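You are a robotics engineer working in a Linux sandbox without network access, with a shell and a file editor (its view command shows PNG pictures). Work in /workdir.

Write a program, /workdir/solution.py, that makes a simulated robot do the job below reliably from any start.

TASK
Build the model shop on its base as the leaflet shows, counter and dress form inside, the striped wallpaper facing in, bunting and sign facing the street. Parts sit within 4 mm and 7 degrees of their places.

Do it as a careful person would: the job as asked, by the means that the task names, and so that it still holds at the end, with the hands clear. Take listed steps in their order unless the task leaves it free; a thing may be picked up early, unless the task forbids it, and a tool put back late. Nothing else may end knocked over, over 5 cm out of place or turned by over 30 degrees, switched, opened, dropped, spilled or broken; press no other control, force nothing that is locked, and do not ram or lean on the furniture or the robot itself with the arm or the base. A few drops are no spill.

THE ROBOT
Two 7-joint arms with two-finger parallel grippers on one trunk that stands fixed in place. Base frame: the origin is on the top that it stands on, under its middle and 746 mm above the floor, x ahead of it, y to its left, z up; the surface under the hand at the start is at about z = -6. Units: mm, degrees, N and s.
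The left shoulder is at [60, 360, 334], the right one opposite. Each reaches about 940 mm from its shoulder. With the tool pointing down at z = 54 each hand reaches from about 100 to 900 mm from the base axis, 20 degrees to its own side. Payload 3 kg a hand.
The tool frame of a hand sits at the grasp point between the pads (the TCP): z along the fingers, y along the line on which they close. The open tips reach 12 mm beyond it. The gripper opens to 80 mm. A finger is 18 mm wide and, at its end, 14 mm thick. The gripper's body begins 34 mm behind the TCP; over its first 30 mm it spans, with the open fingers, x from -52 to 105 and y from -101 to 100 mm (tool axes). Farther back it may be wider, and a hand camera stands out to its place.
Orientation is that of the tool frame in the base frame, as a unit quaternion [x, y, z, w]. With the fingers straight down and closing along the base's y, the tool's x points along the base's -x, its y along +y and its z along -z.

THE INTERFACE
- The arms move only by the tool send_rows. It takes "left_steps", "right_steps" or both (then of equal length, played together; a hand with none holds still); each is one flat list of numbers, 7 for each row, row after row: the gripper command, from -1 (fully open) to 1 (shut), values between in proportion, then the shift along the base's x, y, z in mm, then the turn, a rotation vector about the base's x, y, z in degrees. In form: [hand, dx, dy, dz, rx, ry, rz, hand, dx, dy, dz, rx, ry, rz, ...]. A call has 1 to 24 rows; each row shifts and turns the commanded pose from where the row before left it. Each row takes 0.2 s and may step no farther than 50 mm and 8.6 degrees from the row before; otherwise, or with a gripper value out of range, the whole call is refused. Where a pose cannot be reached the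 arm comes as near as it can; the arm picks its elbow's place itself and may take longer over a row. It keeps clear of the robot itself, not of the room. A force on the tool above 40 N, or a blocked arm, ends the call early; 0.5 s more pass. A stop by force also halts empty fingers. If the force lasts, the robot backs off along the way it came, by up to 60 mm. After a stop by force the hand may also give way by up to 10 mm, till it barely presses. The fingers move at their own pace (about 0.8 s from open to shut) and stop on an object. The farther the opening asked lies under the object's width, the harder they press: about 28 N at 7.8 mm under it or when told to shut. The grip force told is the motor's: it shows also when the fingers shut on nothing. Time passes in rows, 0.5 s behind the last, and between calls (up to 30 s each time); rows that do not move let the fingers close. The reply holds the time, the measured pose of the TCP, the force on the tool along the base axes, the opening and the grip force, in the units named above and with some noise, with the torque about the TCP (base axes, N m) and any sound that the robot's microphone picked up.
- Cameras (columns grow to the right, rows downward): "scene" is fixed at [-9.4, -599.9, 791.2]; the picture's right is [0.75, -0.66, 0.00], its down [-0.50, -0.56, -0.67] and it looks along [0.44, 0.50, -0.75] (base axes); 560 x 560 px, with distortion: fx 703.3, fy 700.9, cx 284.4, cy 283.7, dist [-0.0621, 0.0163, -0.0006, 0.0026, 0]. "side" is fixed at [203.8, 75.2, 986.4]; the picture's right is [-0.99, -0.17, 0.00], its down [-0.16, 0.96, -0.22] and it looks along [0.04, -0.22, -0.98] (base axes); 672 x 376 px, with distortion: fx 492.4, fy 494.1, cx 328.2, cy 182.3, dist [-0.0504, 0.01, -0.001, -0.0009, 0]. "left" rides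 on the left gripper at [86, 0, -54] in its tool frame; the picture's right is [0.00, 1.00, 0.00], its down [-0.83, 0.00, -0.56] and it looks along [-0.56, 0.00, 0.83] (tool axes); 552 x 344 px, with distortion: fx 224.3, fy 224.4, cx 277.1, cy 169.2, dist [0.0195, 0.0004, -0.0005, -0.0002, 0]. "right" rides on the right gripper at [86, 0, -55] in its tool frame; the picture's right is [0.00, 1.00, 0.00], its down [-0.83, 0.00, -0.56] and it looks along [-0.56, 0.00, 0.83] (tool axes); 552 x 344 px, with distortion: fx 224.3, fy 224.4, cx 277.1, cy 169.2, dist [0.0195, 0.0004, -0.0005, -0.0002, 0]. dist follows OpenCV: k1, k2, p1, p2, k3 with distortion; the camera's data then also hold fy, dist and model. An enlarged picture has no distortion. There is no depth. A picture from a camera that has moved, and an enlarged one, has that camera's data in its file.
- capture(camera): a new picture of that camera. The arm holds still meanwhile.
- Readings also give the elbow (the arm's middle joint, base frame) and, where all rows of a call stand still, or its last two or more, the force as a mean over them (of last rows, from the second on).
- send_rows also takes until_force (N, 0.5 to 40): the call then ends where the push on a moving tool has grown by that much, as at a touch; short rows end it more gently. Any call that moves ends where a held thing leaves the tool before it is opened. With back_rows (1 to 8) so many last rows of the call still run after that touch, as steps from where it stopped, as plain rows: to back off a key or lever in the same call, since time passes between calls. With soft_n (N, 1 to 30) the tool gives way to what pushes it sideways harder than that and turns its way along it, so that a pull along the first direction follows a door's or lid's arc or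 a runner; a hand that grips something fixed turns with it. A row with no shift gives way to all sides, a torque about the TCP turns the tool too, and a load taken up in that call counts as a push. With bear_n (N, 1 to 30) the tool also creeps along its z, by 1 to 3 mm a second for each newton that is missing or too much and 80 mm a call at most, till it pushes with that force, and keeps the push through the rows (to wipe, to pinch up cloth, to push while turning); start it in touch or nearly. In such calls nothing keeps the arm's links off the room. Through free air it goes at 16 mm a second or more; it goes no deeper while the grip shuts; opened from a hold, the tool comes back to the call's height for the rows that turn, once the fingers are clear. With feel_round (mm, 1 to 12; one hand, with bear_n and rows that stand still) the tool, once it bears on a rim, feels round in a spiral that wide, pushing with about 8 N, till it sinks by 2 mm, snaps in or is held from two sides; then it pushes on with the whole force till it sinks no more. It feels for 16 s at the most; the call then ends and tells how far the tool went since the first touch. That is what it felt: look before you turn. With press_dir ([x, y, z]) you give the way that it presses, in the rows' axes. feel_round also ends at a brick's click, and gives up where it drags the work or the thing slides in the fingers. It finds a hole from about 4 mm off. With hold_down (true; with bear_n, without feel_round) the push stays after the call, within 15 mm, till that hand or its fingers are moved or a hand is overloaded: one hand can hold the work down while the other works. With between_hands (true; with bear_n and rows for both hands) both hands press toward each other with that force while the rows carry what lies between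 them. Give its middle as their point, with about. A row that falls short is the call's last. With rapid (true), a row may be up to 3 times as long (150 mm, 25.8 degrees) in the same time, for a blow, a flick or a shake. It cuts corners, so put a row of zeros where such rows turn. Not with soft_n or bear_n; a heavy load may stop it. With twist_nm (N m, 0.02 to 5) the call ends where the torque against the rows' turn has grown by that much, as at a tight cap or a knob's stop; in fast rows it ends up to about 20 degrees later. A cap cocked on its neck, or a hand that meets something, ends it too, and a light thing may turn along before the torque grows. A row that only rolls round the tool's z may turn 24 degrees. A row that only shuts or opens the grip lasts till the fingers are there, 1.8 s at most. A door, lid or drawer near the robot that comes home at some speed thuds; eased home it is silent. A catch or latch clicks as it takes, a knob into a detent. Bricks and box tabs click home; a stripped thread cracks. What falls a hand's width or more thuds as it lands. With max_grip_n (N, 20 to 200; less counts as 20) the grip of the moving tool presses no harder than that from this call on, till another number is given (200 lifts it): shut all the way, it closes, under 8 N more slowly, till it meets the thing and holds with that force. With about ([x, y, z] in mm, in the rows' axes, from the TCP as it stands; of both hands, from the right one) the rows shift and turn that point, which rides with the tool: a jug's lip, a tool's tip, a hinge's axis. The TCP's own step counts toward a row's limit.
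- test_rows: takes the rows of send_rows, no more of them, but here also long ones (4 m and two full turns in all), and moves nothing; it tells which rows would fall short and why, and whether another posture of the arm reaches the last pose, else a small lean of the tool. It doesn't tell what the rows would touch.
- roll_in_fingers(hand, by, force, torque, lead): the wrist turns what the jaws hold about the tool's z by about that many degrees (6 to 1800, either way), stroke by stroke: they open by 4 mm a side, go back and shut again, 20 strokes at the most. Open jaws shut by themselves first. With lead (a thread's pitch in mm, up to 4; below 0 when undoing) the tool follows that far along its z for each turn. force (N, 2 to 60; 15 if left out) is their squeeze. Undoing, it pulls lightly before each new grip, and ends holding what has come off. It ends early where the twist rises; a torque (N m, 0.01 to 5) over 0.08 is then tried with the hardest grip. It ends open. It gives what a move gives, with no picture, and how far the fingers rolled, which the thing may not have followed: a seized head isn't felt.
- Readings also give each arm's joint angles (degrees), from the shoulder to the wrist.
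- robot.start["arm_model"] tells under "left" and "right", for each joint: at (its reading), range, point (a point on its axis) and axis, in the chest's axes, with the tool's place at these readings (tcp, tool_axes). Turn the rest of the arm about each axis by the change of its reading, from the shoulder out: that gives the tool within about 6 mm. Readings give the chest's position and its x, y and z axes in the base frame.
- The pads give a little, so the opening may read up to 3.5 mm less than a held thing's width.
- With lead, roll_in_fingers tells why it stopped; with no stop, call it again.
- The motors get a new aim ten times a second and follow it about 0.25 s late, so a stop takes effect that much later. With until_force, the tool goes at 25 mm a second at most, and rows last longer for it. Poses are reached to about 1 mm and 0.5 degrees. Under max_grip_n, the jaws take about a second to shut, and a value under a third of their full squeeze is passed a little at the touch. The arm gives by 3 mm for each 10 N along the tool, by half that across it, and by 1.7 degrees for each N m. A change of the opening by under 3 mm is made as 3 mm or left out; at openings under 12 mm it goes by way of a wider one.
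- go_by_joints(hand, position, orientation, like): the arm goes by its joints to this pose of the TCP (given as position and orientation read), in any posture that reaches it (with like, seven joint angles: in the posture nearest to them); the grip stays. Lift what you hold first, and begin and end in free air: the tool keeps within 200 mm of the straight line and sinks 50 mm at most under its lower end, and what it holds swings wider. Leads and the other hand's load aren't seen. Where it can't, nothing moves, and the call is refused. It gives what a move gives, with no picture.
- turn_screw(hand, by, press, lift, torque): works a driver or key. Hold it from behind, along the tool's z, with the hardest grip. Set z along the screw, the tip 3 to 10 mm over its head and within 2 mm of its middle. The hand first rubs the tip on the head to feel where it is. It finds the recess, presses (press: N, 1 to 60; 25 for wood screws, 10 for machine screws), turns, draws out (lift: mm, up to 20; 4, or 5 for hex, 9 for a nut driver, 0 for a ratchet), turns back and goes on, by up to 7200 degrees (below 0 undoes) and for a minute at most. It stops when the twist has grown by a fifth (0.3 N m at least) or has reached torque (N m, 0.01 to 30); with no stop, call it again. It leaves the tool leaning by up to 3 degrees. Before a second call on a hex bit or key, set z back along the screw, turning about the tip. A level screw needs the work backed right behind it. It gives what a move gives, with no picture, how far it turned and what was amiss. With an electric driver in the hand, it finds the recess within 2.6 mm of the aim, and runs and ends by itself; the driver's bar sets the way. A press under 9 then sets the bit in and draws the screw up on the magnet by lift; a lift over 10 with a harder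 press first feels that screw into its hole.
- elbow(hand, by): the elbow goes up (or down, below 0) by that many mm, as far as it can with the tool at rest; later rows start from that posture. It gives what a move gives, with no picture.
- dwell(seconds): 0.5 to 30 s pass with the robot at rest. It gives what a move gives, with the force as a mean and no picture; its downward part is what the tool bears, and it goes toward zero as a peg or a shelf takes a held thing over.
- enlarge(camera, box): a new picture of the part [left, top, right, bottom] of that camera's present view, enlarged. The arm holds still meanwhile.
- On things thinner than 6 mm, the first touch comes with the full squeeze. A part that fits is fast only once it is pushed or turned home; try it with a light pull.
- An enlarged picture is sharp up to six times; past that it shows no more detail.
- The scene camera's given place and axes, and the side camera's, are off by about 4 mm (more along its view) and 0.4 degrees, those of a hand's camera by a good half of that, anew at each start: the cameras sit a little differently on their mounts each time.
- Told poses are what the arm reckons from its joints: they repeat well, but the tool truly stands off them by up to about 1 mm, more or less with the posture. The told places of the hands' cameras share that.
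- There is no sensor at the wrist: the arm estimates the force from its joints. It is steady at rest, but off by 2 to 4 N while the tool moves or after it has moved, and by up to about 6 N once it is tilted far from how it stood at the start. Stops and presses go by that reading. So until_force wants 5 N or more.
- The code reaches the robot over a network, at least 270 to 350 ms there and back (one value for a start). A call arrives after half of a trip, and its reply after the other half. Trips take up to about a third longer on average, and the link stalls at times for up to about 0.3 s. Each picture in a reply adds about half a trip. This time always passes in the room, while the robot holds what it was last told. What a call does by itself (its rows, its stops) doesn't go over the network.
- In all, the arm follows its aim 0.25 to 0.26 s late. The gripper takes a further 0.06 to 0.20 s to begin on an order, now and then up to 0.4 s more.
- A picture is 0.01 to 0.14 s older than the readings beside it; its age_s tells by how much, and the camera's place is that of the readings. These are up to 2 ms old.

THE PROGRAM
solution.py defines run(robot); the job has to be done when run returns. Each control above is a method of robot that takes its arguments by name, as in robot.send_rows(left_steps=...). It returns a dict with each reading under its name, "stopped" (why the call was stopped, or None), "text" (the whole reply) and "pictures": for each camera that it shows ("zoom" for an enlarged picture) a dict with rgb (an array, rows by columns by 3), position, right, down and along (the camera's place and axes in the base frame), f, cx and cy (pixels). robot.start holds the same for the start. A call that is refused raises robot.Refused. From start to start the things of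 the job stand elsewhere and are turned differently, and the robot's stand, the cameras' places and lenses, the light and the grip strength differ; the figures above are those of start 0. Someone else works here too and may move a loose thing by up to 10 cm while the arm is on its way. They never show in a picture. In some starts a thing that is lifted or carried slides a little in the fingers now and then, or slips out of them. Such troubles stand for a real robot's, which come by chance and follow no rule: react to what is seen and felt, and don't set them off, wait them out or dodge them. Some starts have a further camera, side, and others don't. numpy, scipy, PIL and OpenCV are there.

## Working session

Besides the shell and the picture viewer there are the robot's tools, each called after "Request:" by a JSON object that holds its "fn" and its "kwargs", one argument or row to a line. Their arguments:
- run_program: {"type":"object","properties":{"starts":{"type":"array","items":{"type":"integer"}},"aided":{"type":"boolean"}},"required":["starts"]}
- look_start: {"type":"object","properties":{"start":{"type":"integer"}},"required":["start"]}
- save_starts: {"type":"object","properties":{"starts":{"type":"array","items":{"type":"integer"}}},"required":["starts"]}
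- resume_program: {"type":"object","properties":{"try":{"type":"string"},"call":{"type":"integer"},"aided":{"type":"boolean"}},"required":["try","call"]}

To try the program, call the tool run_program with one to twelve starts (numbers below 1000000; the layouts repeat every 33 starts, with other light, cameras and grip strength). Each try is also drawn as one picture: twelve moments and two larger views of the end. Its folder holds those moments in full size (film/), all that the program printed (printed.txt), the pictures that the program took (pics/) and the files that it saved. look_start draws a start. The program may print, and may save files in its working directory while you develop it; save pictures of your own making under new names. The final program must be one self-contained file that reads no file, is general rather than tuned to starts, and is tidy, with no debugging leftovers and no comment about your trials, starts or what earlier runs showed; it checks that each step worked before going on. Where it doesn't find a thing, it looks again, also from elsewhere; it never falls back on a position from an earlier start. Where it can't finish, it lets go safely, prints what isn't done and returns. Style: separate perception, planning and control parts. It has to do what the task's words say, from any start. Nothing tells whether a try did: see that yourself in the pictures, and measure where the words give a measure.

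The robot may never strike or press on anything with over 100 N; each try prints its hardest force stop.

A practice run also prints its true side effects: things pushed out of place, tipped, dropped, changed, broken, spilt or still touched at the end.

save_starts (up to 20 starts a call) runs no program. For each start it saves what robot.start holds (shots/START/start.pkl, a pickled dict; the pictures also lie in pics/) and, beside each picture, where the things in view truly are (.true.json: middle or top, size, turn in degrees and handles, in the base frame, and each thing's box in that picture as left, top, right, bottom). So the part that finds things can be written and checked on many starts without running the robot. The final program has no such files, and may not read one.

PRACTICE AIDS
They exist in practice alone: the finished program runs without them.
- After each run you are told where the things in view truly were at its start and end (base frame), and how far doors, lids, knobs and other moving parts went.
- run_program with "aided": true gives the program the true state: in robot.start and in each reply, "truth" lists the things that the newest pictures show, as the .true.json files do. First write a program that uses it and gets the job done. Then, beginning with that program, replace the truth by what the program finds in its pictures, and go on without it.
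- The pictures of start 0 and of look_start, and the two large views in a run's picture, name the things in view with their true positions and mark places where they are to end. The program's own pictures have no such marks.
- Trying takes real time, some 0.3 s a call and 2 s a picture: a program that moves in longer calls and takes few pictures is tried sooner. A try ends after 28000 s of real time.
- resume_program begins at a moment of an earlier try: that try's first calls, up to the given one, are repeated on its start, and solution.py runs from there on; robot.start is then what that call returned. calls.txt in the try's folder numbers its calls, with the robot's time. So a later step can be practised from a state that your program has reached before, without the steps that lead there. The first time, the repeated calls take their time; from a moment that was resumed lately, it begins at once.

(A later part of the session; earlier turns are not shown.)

```bash
cd /workdir && cat dev/src/50_*
```

```text
# =============================================================================
# Planning: grasps
# =============================================================================

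LEANS = (0, 12, -12, 22, -22, 30, -30, 40, -40, 50, -50, 58, -58)
PICK_SPARE = 14.0
TIGHT_SPARE = 6.0
RELEASE_SPARE = 8.0
EASY = 2.5
PINCH_LEANS = (0, 15, -15, 30, -30, 45, -45, 54, -54, 62, -62)
PINCH_POSES = np.array([[pose(ry=lean) @ pose(z=-PAD_MIDDLE - back) for back in (0, 3.5, 6, 7.8)]
                        for lean in PINCH_LEANS])
MEETING = np.array([370.0, -30.0, 290.0])
STANDOFF = 120.0


@dataclass
class Access:
    """A straight way to a tool pose: the other arm's posture, the own one above, and the shift back up to it."""
    cost: float
    hand: str
    rest: np.ndarray
    above: np.ndarray
    lift: np.ndarray

    @property
    def target(self):
        return shifted(tool_pose(self.hand, self.above), -self.lift)


@dataclass
class Plan:
    """How a part is taken, and perhaps how it gets to a goal. grip is the tool's pose in the part's frame."""
    cost: float
    grip: np.ndarray
    width: float
    pick: Access
    place: Access = None
    goal: Goal = None
    turn: float = 0.0
    spare: float = PICK_SPARE


@dataclass
class Slide:
    """A thing's way over the table, the loose parts that stand in it, and the part by which it is drawn, if any."""
    thing: Thing
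    way: np.ndarray
    blockers: list
    handle: Part = None


def cheapest_first(plans):
    return sorted(plans, key=lambda plan: plan.cost)


def grips(part, lean):
    """(price, tool pose in the part's frame, width) of the ways to take a part from above."""
    tips = 4.3 * np.cos(np.radians(lean)) + 5 * abs(np.sin(np.radians(lean))) + 4.5
    for (x, z, direction, width), side in itertools.product(part.pads, (-90, 90)):
        height = max(z * part.scale, part.entry * part.scale + tips + 2)
        grip = pose(x * part.scale, 0, height) @ tool_frame(direction + side, lean) @ pose(z=-PAD_MIDDLE)
        if tool_gap(part.box(), HAND_BODY, grip) > 4:
            yield (lean / 22) ** 2 + abs(x) / 25 + (width > 30) * 0.5, grip, width * part.scale


def pinches(part):
    """(middle, closing axis, width) of the places, in nominal measures, at which a fallen part may be pinched."""
    shape, (length, width), (x_axis, y_axis, z_axis) = part.shape, part.shape.half, np.eye(3)
    for z in (TAB + 5, shape.top / 2, shape.top - 5) if shape.flat else (-2, 3, shape.top / 2, shape.top - 5):
        yield z * UP, x_axis, 2 * length
        for x in (0, length / 2, -length / 2, length - 5, 5 - length) if length > 15 else (0,):
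            yield np.array([x, 0, z]), y_axis, 2 * width
    yield shape.top / 2 * UP, z_axis, shape.top
    for x in (-length - 3, length + 3) if shape.flat else ():
        yield np.array([x, 0, (shape.top + TAB) / 2]), z_axis, shape.top - TAB


def fallen_grips(part, floor, spare):
    """(price, tool pose in the part's frame, width) of the ways to take a part as it lies."""
    up, found = part.pose[2, :3], []
    for (middle, axis, width), side, aside in itertools.product(pinches(part), (1, -1), (0, 6, -6)):
        if width * part.scale < 77 and abs(axis @ up) < 0.8:
            frame, middle, width = np.eye(4), middle * part.scale, width * part.scale
            down = unit(axis * (axis @ up) - up)
            frame[:3] = np.c_[np.cross(side * axis, down), side * axis, down, middle]
            options = frame @ pose(aside) @ PINCH_POSES
            clear = ((tool_gap(floor, hand_boxes(width, spare), part.pose @ options) > 1.2)
                     & (tool_gap(part.box(), HAND_BODY, options) > 4))
            price = norm(middle - part.box().poses[0, :3, 3]) / 25 + abs(aside) / 2
            found += [(price + (lean / 30) ** 2 + free.argmax() / 2, poses[free.argmax()], width)
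                      for lean, poses, free in zip(PINCH_LEANS, options, clear)
                      if free.any() and apply(inverse(poses[free.argmax()]), middle)[2] < 12]
    return sorted(found, key=first)


def takeovers(part, held, width):
    """The grips from above that a second hand can come to while the first has this grip."""
    giver = hand_boxes(width, RELEASE_SPARE)
    giver = giver.moved(held) + giver.moved(held @ pose(z=-30)) + giver.moved(held @ pose(z=-60))
    for price, grip, width in (option for lean in LEANS[:7] for option in grips(part, lean)):
        taker, way = hand_boxes(width, PICK_SPARE), np.array([grip @ pose(z=-back) for back in (0, 25, 50)])
        gap = min(tool_gap(giver, taker, way).min(), tool_gap(giver, HAND_BODY, way).min() / 3)
        if gap > 3:
            yield price + 6 / gap, grip, width


def presses(part, lean):
    """(price, tool pose in the part's frame, width) of the ways to set the shut finger tips on a part as it lies."""
    shape, fingers, block = part.shape, hand_boxes(0)[:8], part.box().moved(part.pose)
    lengths = shape.half[0] * np.array((0, -0.7, 0.7) if shape.half[0] > 20 else [0])
    heights = shape.top * np.array((0.5, 0.2, 0.85))
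    heights = heights[np.interp(heights, shape.profile[:, 2], shape.profile[:, 0]) > 0.65 * shape.half[0]]
    edges = [(0, 0), (6, 0), (-6, 0), (0, 11), (0, -11)]
    for x, z, heading, edge in itertools.product(lengths, heights, range(0, 360, 30), edges):
        spot = part.at(x, 0, z)[:3, 3]
        tips = tool_frame(part.heading + heading, lean) @ pose(*edge, -9)
        options = np.array([shifted(tips, spot + rise * UP) for rise in range(0, 45, 3)])
        clear = tool_gap(block, fingers, options) > 1
        if clear.any():
            price = (lean / 15) ** 2 + norm(spot - part.middle) / 15 + 2 * any(edge)
            yield price, inverse(part.pose) @ options[clear.argmax()], 0


def view_pose(target, heading, lean, distance):
    """The tool's pose at which its camera looks at the target."""
    frame = tool_frame(heading, lean)
    camera = frame @ pose(*CAMERA_IN_TOOL, ry=-CAMERA_TILT)
    return shifted(frame, target - camera[:3, 3] - distance * camera[:3, 2])


def blindness(tool, foot, clutter):
    """0 where a hand's camera sees a part's foot well; more where it looks along the part, or is hidden."""
    eye = apply(tool, CAMERA_IN_TOOL)
    return 1.5 * (angle_between(eye - foot[:3, 3], foot[:3, 2]) < 24) + 4 * clutter.hide(eye, apply(foot, [16 * UP]), 4)[0]


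class Planner:
    """mishaps lists (hand, tool pose) of the approaches that went wrong, so that others are tried."""

    def __init__(self, world):
        self.world, self.mishaps = world, []

    def view(self, hand, points, wishes, hiders, other_joints, near):
        """The posture that shows the points nearly as one of the wishes (heading, lean, distance) asks, or None."""
        space = Space(hand, self.world.clutter() + self.world.floor(), other_joints, hand_boxes(80))
        best = (np.inf, None)
        changes = itertools.product(np.arange(-45, 46, 22.5), (0, -17, 17, -34), (0, 50, 110, 200))
        changes = sorted((abs(c[0]) / 40 + abs(c[1]) / 15 + c[2] / 70, c) for c in changes)
        for (price, change), wish in itertools.product(changes, wishes):
            T = view_pose(points.mean(0), *np.add(wish, change))
            hidden = hiders.hide(apply(T, CAMERA_IN_TOOL), points).mean()
            price += 6 * hidden
            own_side = hand == "left" or T[1, 3] < 200
            if price + 1 < best[0] and hidden < 0.75 and own_side and tool_gap(space.obstacles, space.bare, T) > 30:
                found = space.best_posture([T], near)
                if found and found[0] + price < best[0]:
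                    best = found[0] + price, found[1]
        return best[1]

    def lift(self, foot):
        """The shift that takes a part from this pose to above everything near it, and away from the arms' feet."""
        height = max(50.0, self.world.table + 115 * self.world.base.scale + 20 - foot[2, 3])
        away = min((foot[:3, 3] - KEEP_OFF[:, :3]) * (1, 1, 0), key=norm)
        slants = norm(away) < 190 and foot[2, 3] < self.world.table + 3
        return height * (UP + 0.4 * slants * unit(away))

    def access(self, hand, poses, tool, lift, clutter, floor, most=np.inf):
        """The best way down to the first of the tool poses, on through them and up again, or None."""
        poses = np.reshape(poses, (-1, 4, 4))
        path = [shifted(poses[0], up) for up in np.linspace(lift, 0, 7)] + list(poses[1:])
        fingers, body = tool[:8], tool[8:]
        headroom = self.world.headroom(body.moved(poses[0]).corners())
        if headroom < 1 or keep_off_gap(tool, poses).min() < 0 or tool_gap(floor + clutter, tool, poses).min() < 1.2:
            return None
        clearance = min(tool_gap(clutter, body, np.array(path)).min(), 3 * tool_gap(clutter, fingers, np.array(path)).min())
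        price, best = (max(11 - clearance, 0) / 5) ** 2 + max(18 - headroom, 0) / 3, None
        price += 3 * sum(side == hand and norm((T - poses[0])[:3, 3]) < 15 and norm(turn_between(T, poses[0])) < 35
                         for side, T in self.mishaps)
        path = [path[0], path[4], *poses] + [shifted(poses[-1], lift)] * (len(poses) > 1)
        for k, rest in enumerate(RESTS[OTHER[hand]]):
            if clearance < 2.5 or price + 0.5 * k + 0.8 > (best.cost if best else most):
                break
            found = Space(hand, clutter + floor, rest, tool).best_posture(path)
            if found and (best is None or found[0] + price + 0.5 * k < best.cost):
                best = Access(found[0] + price + 0.5 * k, hand, rest, found[1], lift)
        return best

    def surroundings(self, part):
        return self.world.clutter([part] + [self.world.things[part.support]] * part.shape.round), self.world.floor()

    def grasp(self, hand, part, foot, grip, tool, around, most=np.inf):
        """The best access to a part whose foot is at this pose, or None."""
        price = 0 if part.shape.flat else blindness(foot @ grip, foot, around[0])
        found = self.access(hand, foot @ grip, tool, self.lift(foot), *around, most - price)
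        return found and replace(found, cost=found.cost + price)

    def plans(self, part, goal):
        """Ways to carry the part to the goal; the best first."""
        around, known, plans = self.surroundings(part), {}, []

        def access(hand, foot, grip, width, spare):
            key = (hand, spare, round(width), *((foot @ grip)[:3].round(2) + 0.0).ravel())
            if key not in known:
                known[key] = self.grasp(hand, part, foot, grip, hand_boxes(width, spare), around)
            return known[key]

        def endings(price, hand, grip, width, pick=None):
            places = {turn: access(hand, goal.pose(turn), grip, width, RELEASE_SPARE) for turn in goal.turns}
            return cheapest_first(Plan(price + place.cost + travel((pick or place).above, place.above) / 400,
                                       grip, width, pick, place, goal, turn) for turn, place in places.items() if place)

        if hold := part.hold:
            from_above = hold.pose[2, 2] < -0.5 and abs(hold.pose[1, 2]) < 0.2
            return endings(0, hold.hand, inverse(hold.pose), hold.width) if from_above else []
        for lean in LEANS if part.tilt < 3 else ():
            for (price, grip, width), hand in itertools.product(grips(part, lean), OTHER):
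                if len(plans) < 3 or cheapest_first(plans)[0].cost > price + 1.5:
                    if pick := access(hand, part.pose, grip, width, PICK_SPARE):
                        plans += endings(price + pick.cost, hand, grip, width, pick)[:1]
        return cheapest_first(plans)

    def reach_cost(self, part, foot, enough, most):
        """How awkward it is to hold the part at this pose; exact only between enough and most."""
        around, spare = self.surroundings(part), PICK_SPARE if foot is part.pose else RELEASE_SPARE
        for lean in LEANS:
            if most > max(enough, (lean / 22) ** 2):
                for (price, grip, width), hand in itertools.product(grips(part, lean), OTHER):
                    found = most > enough and self.grasp(hand, part, foot, grip, hand_boxes(width, spare), around, most - price)
                    most = min(most, price + found.cost) if found else most
        return most

    def hemmed_in(self):
        """The loose parts that would be hard to take up once the shop has grown."""
        world, hemmed = self.world.imagined(), []
        for part, original in zip(world.parts, self.world.parts):
            if part.loose:
                later = Planner(world).reach_cost(part, part.pose, 8, 20)
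                if later > 8 and self.reach_cost(original, original.pose, 0, 20) < later - 2:
                    hemmed.append(original)
            part.pose = world.seated_pose(part)
        return hemmed

    def awkwardness(self, base_pose, most, aside=()):
        """How awkward the seats would be, all told, with the base at this pose and some parts set aside."""
        world = self.world.imagined()
        world.base.pose = base_pose
        steps, total = [], 0.0
        for part, original in zip(world.parts, self.world.parts):
            steps.append((part, None if original in aside else part.pose))
            part.pose = world.seated_pose(part)
        for part, before in reversed(steps):
            if total < most and not part.placed:
                seat, part.pose = part.pose, before
                cost = Planner(world).reach_cost(part, seat, EASY, EASY + min(12, most - total))
                total += max(cost - EASY, 0) * (1.5 if part.berth else 1)
        return total

    def slides(self, thing, moves):
        """For each move (x, y, turn), the way with the fewest loose parts in it, or None."""
        world = self.world
        loose = [part for part in world.parts if part is not thing and part.loose]
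        fixed = world.clutter([thing, *loose, *world.riders(thing)]) + world.boards(thing) + COLUMNS
        room = min(8.0, tool_gap(fixed, thing.box(), thing.pose) - 0.5)
        share, rim = np.linspace(0, 1, 11), thing.shape.rings[-1] * thing.scale
        for x, y, turn in moves:
            options = []
            for gone, turned in ((share, share), (np.minimum(2 * share, 1), np.maximum(2 * share - 1, 0))):
                way = np.array([slid(thing.pose, x * a, y * a, turn * b) for a, b in zip(gone, turned)])
                bare = world.room_at(way[:, None, :3, 3] + rim @ way[:, :3, :3].swapaxes(1, 2)) > 0
                if tool_gap(fixed, thing.box(), way).min() > room and bare.sum(1).min() >= bare[0].sum():
                    gaps = [tool_gap(part.box().moved(part.pose), thing.box(), way) for part in loose]
                    options.append(Slide(thing, way, [part for part, gap in zip(loose, gaps)
                                                      if gap.min() < min(10, gap[0] - 0.5)]))
            yield min(options, key=lambda slide: len(slide.blockers), default=None)

    def base_slide(self):
        """A slide of the base, by a part seated in it, that brings the seats into easy reach; None if it needs none."""
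        world, base = self.world, self.world.base
        handles = [world.things[name] for name in ("counter", "long wall", "roof") if world.things[name].placed]
        best, most = None, self.awkwardness(base.pose, 40) - 1
        if most < 2.5 or not handles:
            return None
        steps = np.arange(-200, 201, 25)
        moves = np.array(list(itertools.product(steps, steps, range(-120, 121, 15))))
        ends = np.array([slid(base.pose, *move) for move in moves])
        elbow_room = (ends @ np.transpose([(-78, -190, 90, 1), (-18, -190, 90, 1), (60, -110, 60, 1),
                                           (-90, 50, 60, 1), (90, 50, 60, 1)]))[:, :3].swapaxes(1, 2)
        crowding = (np.maximum(180 - COLUMNS.distances(elbow_room).min(-1), 0) ** 2
                    + 2 * np.maximum(90 - world.backdrop.distances(elbow_room).min(-1), 0) ** 2).sum(1) / 6000
        effort = norm(moves) / 150 + np.maximum(norm(ends[:, :2, 3] - WORK_MIDDLE) - 150, 0) / 40
        order = np.argsort(crowding + effort)
        order = order[tool_gap(world.boards(base) + world.backdrop + COLUMNS, base.box(), ends[order]) > 3][:500]
        options = [(k, replace(slide, handle=handles[-1]), effort[k] + 0.8 * len(slide.blockers))
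                   for k, slide in zip(order, self.slides(base, moves[order])) if slide]
        tried = []
        for k, slide, price in sorted(options, key=lambda option: crowding[option[0]] + option[2]):
            if len(tried) < 25 and price + 1.5 < most and all(norm(moves[k] - other) > 38 for other in tried):
                tried.append(moves[k])
                cost = price + self.awkwardness(ends[k], most - price, slide.blockers)
                if cost < most - 0.2 and self.pulls(slide):
                    best, most = slide, cost
        return best

    def freeing_slide(self, part):
        """A slide that takes a loose part to where a hand can get round it, or at least out of its corner; or None."""
        if not self.pulls(Slide(part, part.pose[None], [other for other in self.world.parts if other.loose])):
            return None
        rolls = part.shape.round and part.tilt > 3
        ways = sorted(itertools.product((35, 60, 90, 120), range(0, 360, 30)),
                      key=lambda way: way[0] + rolls * abs(wrap(way[1], 180)))
        moves = [apply(pose(rz=part.heading + heading), (length, 0, 0)) for length, heading in ways]
        slides = sorted(filter(None, self.slides(part, moves)), key=lambda slide: len(slide.blockers))
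        for slide in slides:
            world = self.world.imagined()
            for blocker in slide.blockers:
                world.things[blocker.name].pose = None
            moved, planner = world.things[part.name], Planner(world)
            moved.pose = slide.way[-3]
            plans = planner.rescues(moved) if part.tilt > 3 else planner.plans(moved, world.seat(moved))
            if plans and self.pulls(slide):
                return slide
        tall = self.world.clutter([part]) + COLUMNS
        slides.sort(key=lambda slide: -tall.distances(slide.way[-1, :3, 3] + 60 * UP).min())
        return next((slide for slide in slides[:12] if not slide.blockers and self.pulls(slide)), None)

    def pulls(self, slide):
        """Plans that draw a thing along by a handle, or else with the finger tips on its top; the best first."""
        world, part, plans = self.world, slide.handle or slide.thing, []
        riders = [rider for rider in world.riders(slide.thing) if rider is not part]
        around = world.clutter([part, *slide.blockers, *riders]), world.floor()
        way, holds = slide.way @ inverse(slide.way[0]) @ part.pose, grips if slide.handle else presses
        for lean in LEANS:
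            for (price, grip, width), hand in itertools.product(holds(part, lean), OTHER):
                spare = width and PICK_SPARE
                tool = hand_boxes(width, spare)
                if tool_gap(blocks(riders), tool, part.pose @ grip) > 1.2:
                    found = self.access(hand, way @ grip, tool, self.lift(part.pose), *around)
                    plans += [Plan(price + found.cost, grip, width, found, spare=spare)] if found else []
            if len(plans) > 2:
                break
        return cheapest_first(plans)

    def free_spots(self, part, keep_free=Boxes.spanning()):
        """Places on the table, well apart, where the hands have room round the part; the best first."""
        world, chosen = self.world, []
        spots = np.array([(x, y, world.table) for x in range(130, 540, 15) for y in range(-480, 300, 15)])
        shop = Boxes.spanning((-85, 85, -50, 55, 0, 110)).moved(world.base.pose)
        tall = (world.clutter([part]) + COLUMNS + shop).distances(spots + 55 * UP).min(1)
        low = (world.clutter([part]) + world.boards() + ROBOT_FEET + keep_free).distances(spots + 10 * UP).min(1)
        low = np.minimum(low, world.room_at(spots))
        merit = np.minimum(tall, 130) + np.minimum(low, 120) - norm(spots[:, :2] - WORK_MIDDLE) / 6
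        for k in np.argsort(-merit):
            if low[k] > 25 and len(chosen) < 6 and all(norm(spots[k] - other) > 70 for other in chosen):
                chosen.append(spots[k])
        return chosen

    def set_aside(self, part, keep_free=Boxes.spanning()):
        """Ways to stand the part on a free spot; the best first."""
        ways, taken = [], self.world.clutter([part]) + self.world.boards() + ROBOT_FEET + keep_free
        for count, spot in enumerate(self.free_spots(part, keep_free)):
            if count < 2 or not ways:
                foot = pose(*spot, rz=yaw_of(part.pose))
                turns = [turn for turn in range(0, 360, 30) if tool_gap(taken, part.box(), foot @ pose(rz=turn)) > 12]
                ways += self.plans(part, Goal(None, foot, tuple(turns)))[:3]
        return cheapest_first(ways)

    def lay_downs(self, part):
        """Ways to lay a held part on a free spot, tilted as it was taken up; the best first."""
        world, hold, ways = self.world, part.hold, []
        clutter, floor, tool = world.clutter([part]), world.floor(), hand_boxes(hold.width, RELEASE_SPARE)
        for (rank, spot), turn in itertools.product(enumerate(self.free_spots(part)), range(0, 360, 30)):
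            laid = replace(part, pose=pose(rz=turn) @ hold.taken)
            lowest = min(laid.vertices()[:, 2].min(), tool.moved(laid.pose @ inverse(hold.pose)).corners(1.5)[:, 2].min())
            laid.pose = shifted(laid.pose, spot - (*laid.middle[:2], lowest))
            room = tool_gap(clutter + world.boards() + ROBOT_FEET, part.box(), laid.pose)
            if room > 5 and (rank < 2 or not ways):
                found = self.access(hold.hand, laid.pose @ inverse(hold.pose), tool, self.lift(pose(*spot)), clutter, floor)
                ways += [replace(found, cost=found.cost + rank + 40 / room)] if found else []
        return cheapest_first(ways)

    def rescues(self, part):
        """Ways to take up a fallen part, best so that the other hand can take it over; the best first."""
        clutter, floor, plans = self.world.clutter([part]), self.world.floor(), []
        options = [(price + extra, grip, width, spare) for extra, spare in ((0, PICK_SPARE), (2, TIGHT_SPARE))
                   for price, grip, width in fallen_grips(part, floor, spare)]
        for price, grip, width, spare in sorted(options, key=first):
            if plans and price > cheapest_first(plans)[0].cost - 1.5:
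                break
            tool, lift = part.pose @ grip, self.lift(pose(*part.middle[:2], part.corners()[:, 2].min()))
            lift = norm(lift) * unit(lift - tool[:3, 1] * (tool[:3, 1] @ lift))
            ways = [self.access(hand, tool, hand_boxes(width, spare), lift, clutter, floor) for hand in OTHER]
            if any(ways):
                price += min(map(first, takeovers(part, grip, width)), default=8)
                plans += [Plan(price + way.cost, grip, width, way, spare=spare) for way in ways if way]
        return cheapest_first(plans)

    def handovers(self, part):
        """Ways for the other hand to take over a held part, with a grip by which it can be set down."""
        world, hold = self.world, part.hold
        giver, taker, held = hold.hand, OTHER[hold.hand], inverse(hold.pose)
        obstacles = world.clutter([part]) + world.floor()
        giving = Space(giver, obstacles, RESTS[taker][0], hand_boxes(hold.width))
        inward = {"left": unit((0.2, -1, -0.7)), "right": unit((0.2, 1, -0.7))}
        poses = np.tile(pose(*MEETING), (1500, 1, 1))
        poses[:, :3, :3] = Rotation.random(len(poses), 0).as_matrix()
        poses = poses @ inverse(part.box().poses[0])
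        plans = []
        for price, grip, width in sorted(takeovers(part, held, hold.width), key=first)[:12]:
            taking = Space(taker, obstacles, RESTS[giver][0], hand_boxes(width, PICK_SPARE))
            ease = sum(T[:, :3, 2] @ inward[hand] + 0.3 * T[:, 2, 0] for hand, T in ((giver, poses @ held), (taker, poses @ grip)))
            options = []
            for T in [part.pose, *poses[np.argsort(-ease)[:60:4]]]:
                give = giving.best_posture([T @ held, T @ held @ pose(z=-STANDOFF)])
                take = give and taking.best_posture([T @ grip @ pose(z=-STANDOFF), T @ grip])
                if take and Space(taker, obstacles, give[1], taking.bare).gap(take[1]) > 0:
                    options.append(Access(give[0] + take[0] + 2 * (T is not part.pose), taker, give[1], take[1],
                                          -STANDOFF * (T @ grip)[:3, 2]))
            if options:
                access = cheapest_first(options)[0]
                plans.append(Plan(price + access.cost + self.onward_cost(part, Hold(taker, inverse(grip), width)),
                                  grip, width, access))
        return cheapest_first(plans)

    def onward_cost(self, part, hold):
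        """How awkward it would be to seat a part that is held like this."""
        world = self.world.imagined()
        twin = world.things[part.name]
        twin.hold = hold
        for detour, goal in zip((0, 4), world.sockets(twin)):
            if plans := Planner(world).plans(twin, goal):
                return detour + min(plans[0].cost, 5)
        return 10 if part.berth else 5
```

```bash
cd /workdir && cat dev/src/60_* dev/src/65_* dev/src/70_*
```

```text
# =============================================================================
# Control
# =============================================================================

class Trouble(Exception):
    """A step did not go as planned."""


class OutOfReach(Trouble):
    """The robot would not go where a plan wanted it."""


class Lost(Trouble):
    """A thing is not where it was believed to be."""

    def __init__(self, thing):
        super().__init__(f"the {thing.name} is not where it was")
        self.thing = thing


class Dropped(Lost):
    """A part has slipped out of the fingers."""


class Blocked(Trouble):
    """A held part did not go home."""

    def __init__(self, part):
        super().__init__(f"the {part.name} does not go home")
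        self.part = part


class Rig:
    """The robot's controls, in poses and postures. aim is the pose that each hand was last told."""

    def __init__(self, robot):
        self.robot, self.reply = robot, robot.start
        self.aim = {hand: self.pose(hand) for hand in OTHER}
        self.opening = {hand: 80.0 for hand in OTHER}
        self.mount = {hand: np.zeros(6) for hand in OTHER}
        self.lens = {hand: Picture(robot.start["pictures"][hand], self.mount[hand]) for hand in OTHER}
        self.camera_in_tool = {hand: inverse(self.aim[hand]) @ self.lens[hand].told for hand in OTHER}

    @property
    def stop(self):
        return self.reply.get("stopped") or ""

    def pose(self, hand):
        T = pose(*self.reply[hand + "_position"])
        T[:3, :3] = Rotation.from_quat(self.reply[hand + "_orientation"]).as_matrix()
        return T

    def joints(self, hand):
        return np.array(self.reply[hand + "_joint angles"])

    def width(self, hand):
        return self.reply[hand + "_width"]

    def force(self, hand):
        return np.array(self.reply[hand + "_contact_force"])

    def body(self, hand):
        """Blocks that cover this arm with its hand, and the fixed parts of the robot."""
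        links = BALL_LINK <= 6
        balls = np.c_[arm_balls(hand, self.joints(hand))[links], BALL_RADIUS[links]]
        cubes = Boxes.spanning(*[np.add.outer(ball[:3], (-ball[3], ball[3])) for ball in balls])
        return cubes + hand_boxes(self.width(hand)).moved(self.pose(hand)) + COLUMNS

    def steps(self, hand, rows):
        return {hand + "_steps": [float(value) for row in rows for value in (1 - self.opening[hand] / 40, *row)]}

    def change_to(self, hand, T):
        return np.r_[(T - self.aim[hand])[:3, 3], turn_between(self.aim[hand], T)]

    def move(self, hand, T, step=30.0, touch=None, bear=None):
        """Go straight to T in rows of this length. Tells whether it was stopped.

        touch is a force at which to stop, bear one with which to press down on the way.
        """
        options = {"until_force": touch} if touch else {"bear_n": bear, "press_dir": [0, 0, -1]} if bear else {}
        start, change = self.aim[hand], self.change_to(hand, T)
        count = int(max(norm(change[:3]) / step, norm(change[3:]) / min(8, step / 2))) + 1
        for done in range(0, count, 24):
            rows = self.steps(hand, [change / count] * min(24, count - done))
            self.reply = self.robot.send_rows(**rows, **options)
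            if self.stop:
                now = self.pose(hand)
                gone = change * (np.r_[(now - start)[:3, 3], turn_between(start, now)] @ change) / (change @ change + 1e-9)
                on_line = pose(*(start[:3, 3] + gone[:3]), *gone[3:]) @ shifted(start, -start[:3, 3])
                self.aim[hand] = on_line if "row's line" in self.stop else now
                return True
        self.aim[hand] = T if norm((T - self.pose(hand))[:3, 3]) < 6 else self.pose(hand)
        return False

    def follow(self, hand, poses, touch):
        """Go through the places of these poses, a row to each, and stop at that force. Tells whether it was stopped."""
        start = self.aim[hand]
        places = np.array([start, *poses])[:, :3, 3]
        rows = np.pad(np.diff(places, axis=0), ((0, 0), (0, 3)))
        self.reply = self.robot.send_rows(**self.steps(hand, rows), until_force=touch)
        self.aim[hand] = shifted(start, (self.pose(hand)[:3, 3] if self.stop else places[-1]) - places[0])
        return bool(self.stop)

    def require_reach(self, hand, T):
        rows = self.steps(hand, [self.change_to(hand, T) / 6] * 6)
        text = self.robot.test_rows(**rows)["text"]
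        if "fall short" in text:
            note("UNREACHED", text)  #DBG
            raise OutOfReach(f"the {hand} hand does not reach {T[:3, 3].round()}")

    def set_opening(self, hand, opening):
        self.opening[hand] = float(np.clip(opening, 0, 80))
        self.reply = self.robot.send_rows(**self.steps(hand, np.zeros((3, 6))))
        return self.width(hand)

    def go(self, hand, joints):
        """One move by the joints; tells whether the robot took it on."""
        T = tool_pose(hand, joints)
        try:
            self.reply = self.robot.go_by_joints(
                hand=hand, position=T[:3, 3].tolist(), like=joints.tolist(),
                orientation=Rotation.from_matrix(T[:3, :3]).as_quat().tolist())
        except self.robot.Refused:
            return False
        self.aim[hand] = self.pose(hand) if self.stop else T
        return True

    def enlarge(self, hand, box):
        reply = self.robot.enlarge(camera=hand, box=[int(round(edge)) for edge in box])
        picture = Picture(reply["pictures"]["zoom"], self.mount[hand])
        picture.tool = picture.told @ inverse(self.camera_in_tool[hand])
        picture.robot = finger_outline(self.width(hand)).moved(picture.tool) + self.body(OTHER[hand])
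        return picture

    def look(self, hand, points=None, least=1.0, most=5.0):
        """A picture of the hand's camera round the points, enlarged by a factor between least and most."""
        lens = self.lens[hand]
        low, high = np.zeros(2), lens.size
        if points is not None:
            pixels = lens.pixels(apply(inverse(self.pose(hand) @ self.camera_in_tool[hand]), points))
            low, high = np.clip([pixels.min(0) - 5, pixels.max(0) + 5], 0, lens.size)
        half = lens.size / 2 * np.clip(((high - low) / lens.size).max(), 1 / most, 1 / least)
        middles = itertools.product(*([(a + b) / 2] if b - a < 2.2 * h else np.linspace(a + h, b - h, int((b - a) / h / 1.92) + 1)
                                      for a, b, h in zip(low, high, half)))
        tiles = [self.enlarge(hand, (*(middle - half), *(middle + half)))
                 for middle in np.clip(list(middles), half, lens.size - half)]
        return stitched(tiles) if len(tiles) > 1 else tiles[0]

EMPTY_WIDTH = 1.2


class Mover:
    """Moves the arms through the free space of the world."""

    def __init__(self, rig, world):
        self.rig, self.world = rig, world

    def space(self, hand):
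        world, part = self.world, self.world.held(hand)
        return Space(hand, world.clutter([part]) + world.floor(), self.rig.joints(OTHER[hand]),
                     hand_boxes(self.rig.width(hand)), part and part.box().moved(part.hold.pose))

    def check_load(self, hand):
        """Keep track of what the hand holds, and notice when it has left the fingers."""
        part = self.world.held(hand)
        if part:
            part.pose = self.rig.pose(hand) @ part.hold.pose
            if "left the tool" in self.rig.stop:
                self.rig.set_opening(hand, 0)
            if self.rig.width(hand) < EMPTY_WIDTH:
                part.hold, part.pose = None, pose(*part.middle[:2], self.world.table)
                raise Dropped(part)

    def go(self, hand, goal):
        """Take the arm to a posture along a free route."""
        for attempt in range(4):
            start = self.rig.joints(hand)
            if np.abs(start - goal).max() < 1:
                return
            route = self.space(hand).route(start, goal, attempt)
            if route is None:
                continue
            hops = []
            for a, b in zip([start] + route, route):
                count = int(travel(a, b) * (attempt + 1) / 110) + 1
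                hops += list(np.linspace(a, b, count + 1)[1:])
            if all(self.hop(hand, posture) for posture in hops):
                return
        raise OutOfReach(f"there is no free way for the {hand} arm")

    def hop(self, hand, posture):
        """A short move by the joints, taken back if the arm meets something; tells whether the robot took it on."""
        before = self.rig.joints(hand)
        if not self.rig.go(hand, posture):
            return False
        self.check_load(hand)
        if self.rig.stop:
            self.rig.go(hand, before)
            raise OutOfReach(f"the {hand} arm has met something")
        return True

    def park(self, hand, rest=None):
        """Take an arm out of the other one's way."""
        rest = RESTS[hand][0] if rest is None else rest
        if np.abs(self.rig.joints(hand) - rest).max() > 15:
            try:
                self.go(hand, rest)
            except OutOfReach:
                self.go(OTHER[hand], RESTS[OTHER[hand]][0])
                self.go(hand, rest)

    def rise(self, hand, z):
        now = self.rig.aim[hand]
        if now[2, 3] < z:
            self.rig.move(hand, shifted(now, (z - now[2, 3]) * UP))



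WIDE = (5, 3, 2, 1.2, 0.7, 0.5)
NARROW = WIDE[2:]
TABLE = np.array([(20, -660), (620, 320)])
# (hand, x, y, heading) of the looks straight down that together cover the table.
STATIONS = [("left", 300, 70, 0), ("left", 330, -170, 0), ("right", 380, -330, 0), ("right", 270, -590, -20)]
# (heading, lean, distance) of views.
CALIBRATION_VIEWS = [(-135, -30, 170), (-90, 0, 290), (-20, -30, 300), (20, 5, 190), (90, -30, 170), (135, 0, 220)]
WIDE_VIEWS = [(-100, -12, 330), (0, -25, 330), (100, -12, 330)]
CLOSE_VIEWS = [(-115, 0, 240), (0, 0, 240), (115, 0, 240)]
SURE = 0.85


def least_merit(thing):
    """The merit from which a sighting is believed; a panel's plain outline is more easily mistaken."""
    return 0.82 if thing.shape.flat else 0.72


class Eyes:
    """Takes pictures with the hands' cameras and keeps the world up to date."""

    def __init__(self, rig, world, planner, mover):
        self.rig, self.world, self.planner, self.mover = rig, world, planner, mover
        self.calibrated, self.vain_searches = set(), 0
        self.station_shifts = itertools.cycle([(0, 0, 0), (60, 40, -70), (-40, -40, 60)])

    def aim(self, hand, points, *wishes, hiders=Boxes.spanning()):
        """Point a hand's camera at the points; tells whether it could."""
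        rig = self.rig
        posture = self.planner.view(hand, np.atleast_2d(points), wishes, hiders + rig.body(OTHER[hand]),
                                    rig.joints(OTHER[hand]), rig.joints(hand))
        if posture is None:
            return False
        try:
            self.mover.go(hand, posture)
        except OutOfReach:
            return False
        return True

    def overview(self, zoom=2.85):
        """Pictures of the whole table, each time from other places."""
        pictures, shift = [], next(self.station_shifts)
        for hand, *station in STATIONS:
            x, y, heading = np.add(station, shift)
            if not self.world.held(hand):
                self.mover.park(OTHER[hand])
                if self.aim(hand, (x, y, 0), (heading, -CAMERA_TILT, 430)):
                    pictures.append(self.rig.look(hand, least=zoom))
        return pictures

    def look_round(self, points, views, least=1.0, hiders=Boxes.spanning()):
        """Pictures of the points from several sides, from others after a search in vain; by the nearer free hand."""
        pictures = {}
        for hand in sorted(OTHER, reverse=bool(points[:, 1].mean() < -120)):
            if len(pictures) < len(views) and not self.world.held(hand):
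                self.mover.park(OTHER[hand])
                for view in views:
                    wish = np.add(view, (wrap(45 * self.vain_searches, 115), 0, 0))
                    if view not in pictures and self.aim(hand, points, wish, hiders=hiders):
                        pictures[view] = self.rig.look(hand, points, least)
        return list(pictures.values())

    def survey(self):
        """Find the kit, calibrate the cameras on its base, and map what else is on the table."""
        world, pictures = self.world, self.overview()
        if len(self.calibrated) < 2:
            self.calibrated.clear()
            self.find_base(pictures)
        for hand in sorted(set(OTHER) - self.calibrated, reverse=True):
            self.calibrate(hand)
        finder, world.suspects = Finder(world, pictures), Boxes.spanning()
        for thing in sorted(world.things.values(), key=lambda thing: -norm(thing.shape.half)):
            if thing.pose is None:
                sightings = finder.upright(thing, TABLE)
                best, second, *_ = [*map(first, sightings), 0, 0]
                note("sighted", thing.name, best, second, truth_miss(replace(thing, pose=sightings[0][1]), pictures[0]) if sightings else "")  #DBG
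                if best > max(least_merit(thing), second + 0.2):
                    world.move(thing, sightings[0][1])
                else:
                    self.accept(thing, self.examine(thing, sightings))
        map_table(world, pictures)
        HOOK("survey", self, pictures)  #DBG

    def find_base(self, pictures):
        """Find the base and its rough size, in single pictures since the cameras do not yet agree."""
        world, found = self.world, []
        for scale, picture in itertools.product((0.95, 1.0, 1.05), pictures[1:3]):
            world.set_scale(scale)
            found += [(merit, T, scale) for merit, T in Finder(world, [picture]).upright(world.base, TABLE)]
        if not found:
            raise Trouble("the base is not to be seen")
        _, world.base.pose, scale = max(found, key=first)
        world.set_scale(scale)
        for _, T in Finder(world, pictures).upright(world.rack, TABLE)[:1]:
            note("suspected", truth_miss(replace(world.rack, pose=T), pictures[0]))  #DBG
            world.suspect(world.rack, T)

    def calibrate(self, hand):
        world, base = self.world, self.world.base
        self.mover.park(OTHER[hand])
        pictures = [self.rig.look(hand, base.corners()) for view in CALIBRATION_VIEWS
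                    if self.aim(hand, base.corners(), view)]
        HOOK("cal", self, pictures)  #DBG
        sigmas = [1, 1, 0.5, 0.1, 0.1, 0.5, 0.003] if self.calibrated else [4, 4, 6, 0.1, 0.1, 2, 0.03]
        fits = [fit_mount(base, pictures, sigmas, rise) for rise in ([0] if self.calibrated else range(-12, 13, 4))]
        note("  shares", [round(float(f[0].share), 2) for f in fits], [round(float(f[1].pose[2, 3]), 1) for f in fits])  #DBG
        fit, twin, mount = max(fits, key=lambda found: found[0].share)
        if fit.share < 0.85:
            raise Trouble(f"the {hand} camera does not show the base clearly")
        base.pose, self.rig.mount[hand][:] = twin.pose, mount
        note("calibrated", hand, len(pictures), twin.scale, self.rig.mount[hand], truth_miss(twin, pictures[0]))  #DBG
        world.set_scale(twin.scale)
        world.table = base.at(z=-BASE_HEIGHT)[2, 3]
        self.calibrated.add(hand)

    def search(self, thing):
        """Find a thing anew: round where it was, or else all over the table."""
        world, found = self.world, []
        if thing.pose is not None:
            area = thing.middle[:2] + np.array([[-140], [140]])
            points = np.array([(x, y, world.table + 20) for x, y in itertools.product(*area.T)])
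            sightings = Finder(world, self.look_round(points, WIDE_VIEWS, least=3.8)).anyhow(thing, area, 270000)
            found = self.examine(thing, [(0, thing.pose)] * thing.placed + sightings)
        if max(map(first, found), default=0) < least_merit(thing):
            found += self.examine(thing, Finder(world, self.overview(3.8)).anyhow(thing, TABLE, 810000))
        self.accept(thing, found)

    def examine(self, thing, sightings):
        """New sightings, from close looks at the places of the best ones, up to the first that is sure."""
        visited, found = [], []
        for _, T in sightings[:3]:
            self.world.suspect(thing, T)
        for _, T in sightings:
            twin = replace(thing, pose=T)
            if len(visited) == 4 or max(map(first, found), default=0) >= SURE:
                break
            if all(norm(twin.middle - place) > 15 for place in visited):
                visited.append(twin.middle)
                found += self.close_look(thing, twin)
        self.world.suspects = Boxes.spanning()
        return found

    def close_look(self, thing, guess):
        """The sightings near a guess."""
        world = self.world
        hiders = blocks(part for part in world.parts if part is not thing and part.carrier and not thing.shape.holes)
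        finder = Finder(world, self.look_round(guess.corners(15), CLOSE_VIEWS, hiders=hiders))
        area = guess.middle[:2] + np.array([[-15], [15]])
        found = finder.anyhow(thing, area, 60000, [guess.pose])  #DBG
        for merit, T in found[:1]: note("examined", thing.name, merit, replace(thing, pose=T).tilt, truth_miss(replace(thing, pose=T), finder.pictures[0]))  #DBG
        return found  #DBG
        return finder.anyhow(thing, area, 60000, [guess.pose])

    def accept(self, thing, sightings):
        """Take the best sighting for true; also a less clear one after searches in vain, or where it was seated."""
        sightings = [(merit + 0.25 * (thing.placed and norm((T - thing.pose)[:3, 3]) < 3), T) for merit, T in sightings]
        merit, T = max(sightings, key=first, default=(0, None))
        if merit < least_merit(thing) - 0.06 * min(self.vain_searches, 3):
            self.vain_searches += 1
            raise Lost(thing)
        if isinstance(thing, Part):
            self.world.lodge(thing, settled(thing.shape, self.facing(thing, T) if thing.printed else T))
        else:
            self.world.move(thing, T)
        self.vain_searches = 0

    def facing(self, part, T):
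        """The pose of a panel, turned round if its print is seen to be on the other side."""
        twin, blockers = replace(part, pose=T), self.world.blockers(part)
        views = [(yaw_of(T @ pose(rz=side)), 15 - 30 * abs(T[2, 1]), 220) for side in (90, -90)]
        pictures = self.look_round(twin.corners(3), views, hiders=blockers)
        faces = [face for picture in pictures if (face := print_contrast(twin, picture, blockers))]
        for face in faces: note("  face", part.name, *face)  #DBG
        if not faces:
            self.vain_searches += 1
            raise Lost(part)
        vote = sum(side * np.clip(np.log(contrast / PRINT_CONTRAST), -1, 2) for side, contrast in faces)
        return T @ pose(rz=180) if vote * part.printed < 0 else T

    def locate(self, thing, pictures, reaches):
        """Correct the place and turn of a resting thing by the pictures, and take along what stands in it."""
        world, twin = self.world, copy.copy(thing)
        fit = fit_standing(twin, pictures, world.blockers(thing), reaches)
        shot(twin, pictures[-1], world.blockers(thing), fit)  #DBG
        if fit.worst_share < 0.4:
            raise Lost(thing)
        world.move(thing, slid(thing.pose, *fit.values[[0, 1, 5]]))

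    def sight(self, hand, thing, reaches, earlier=()):
        """Correct the pose of a thing in a hand's view, by way of the board that it stands in."""
        board = self.world.board_under(thing)
        picture = self.rig.look(hand, board.corners(6))
        self.locate(board, [*earlier, picture], reaches)
        return picture

    def confirm(self, part, pictures):
        """Check that a part is where it is believed to be, as far as the pictures show it."""
        shares = []
        for picture in pictures:
            twin = copy.copy(part)
            fit = fit_pose(twin, [picture], (0.5, 0.5, 0.8, 2, 2, 1), self.world.blockers(part), WIDE[1:], part.pose)
            if sum(map(len, fit.met)) > 25:
                shot(twin, picture, self.world.blockers(part), fit)  #DBG
                shares.append(fit.worst_share * (norm(twin.middle - part.middle) < 4))
        note("confirm", part.name, max(shares, default=-1.0))  #DBG
        if max(shares, default=1) < 0.42:
            raise Lost(part)

    def review(self, parts):
        """Look at the shop from all sides, and check that these parts are seated."""
        world = self.world
        pictures = self.look_round(np.r_[world.base.corners(), world.base.corners() + 110 * UP], CLOSE_VIEWS)
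        for picture in pictures:
            self.align(picture, world.base)
        for part in parts:
            self.confirm(part, pictures)

    def align(self, picture, board, *more):
        """Take the arm's own error out of a picture, by the board in it and in more pictures from the same place."""
        twin = copy.copy(board)
        fit = fit_standing(twin, [picture, *more], self.world.blockers(board), WIDE)
        note("  aligned", fit.values, fit.share)  #DBG
        if fit.share > 0.55:
            picture.told = board.pose @ inverse(twin.pose) @ picture.told

    def refit_hold(self, part, tool, pictures, sigmas, reaches, **guesses):
        """Correct how a part sits in the fingers, if the pictures show it well enough. Tells whether they did."""
        part.pose, blockers = tool @ part.hold.pose, self.world.blockers(part)
        fit = fit_held(part, tool, pictures, sigmas, blockers, reaches, **guesses)
        for picture in pictures: shot(part, picture, blockers, fit)  #DBG
        if len(pictures) > 1: note("inspected", fit.share, (part.pose - tool @ part.hold.pose)[:3, 3], turn_between(tool @ part.hold.pose, part.pose))  #DBG
        if sure := fit.share > 0.42:
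            part.hold.pose = inverse(tool) @ part.pose
        part.pose = tool @ part.hold.pose
        return sure

    def check_hold(self, part, picture, reaches):
        """See in its own hand's picture how a part sits. A panel shows its edge alone, and nothing along its face."""
        side_on = not part.shape.flat and not blindness(picture.tool, part.pose, self.world.clutter([part]))
        sigmas = (1.2, 0.4, 0.7, 0.3, 3, 0.5) if side_on else (1.2, 0.4, 0, 0.3, 0.5, 0.5)
        if part.shape.flat:
            sigmas = (0, 0.4, 0, 0.3, 0, 0.5)
        sags = range(0, 13, 3) if side_on else [0]
        return self.refit_hold(part, picture.tool, [picture], sigmas, reaches, sags=sags)

    def inspect(self, part, board=None, swings=(0, -10, 10, -25, 25)):
        """Have the other hand's camera see from two sides how a held part hangs, and stands to a board."""
        rig, hand = self.rig, part.hold.hand
        self.mover.check_load(hand)
        watcher, pictures = OTHER[hand], [rig.look(hand, part.corners(12))]
        back, across = rig.joints(watcher), yaw_of(rig.pose(hand) @ pose(rz=90))
        for side in (-45, 45):
            wishes = [(across + side, 30, 260), (across + side + 180, 30, 260)]
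            if part.tilt > 30:
                wishes += [(side / 2, 15, 260), (2 * side, 15, 260)]
            if self.aim(watcher, part.vertices(), *wishes, hiders=self.world.blockers(part)):
                pictures.append(rig.look(watcher, part.corners(max(swings)), most=6))
                if board:
                    self.align(pictures[-1], board, rig.look(watcher, board.corners(6)))
        if len(pictures) < 3: note("NOVIEW", len(pictures))  #DBG
        self.mover.check_load(hand)
        if len(pictures) > 1:
            self.refit_hold(part, pictures[0].tool, pictures, (3, 0.4, 3, 0.3, 6, 0.5), WIDE,
                            sags=(0, -6, 6, 12, 18), swings=swings)
        self.mover.go(watcher, back)
```

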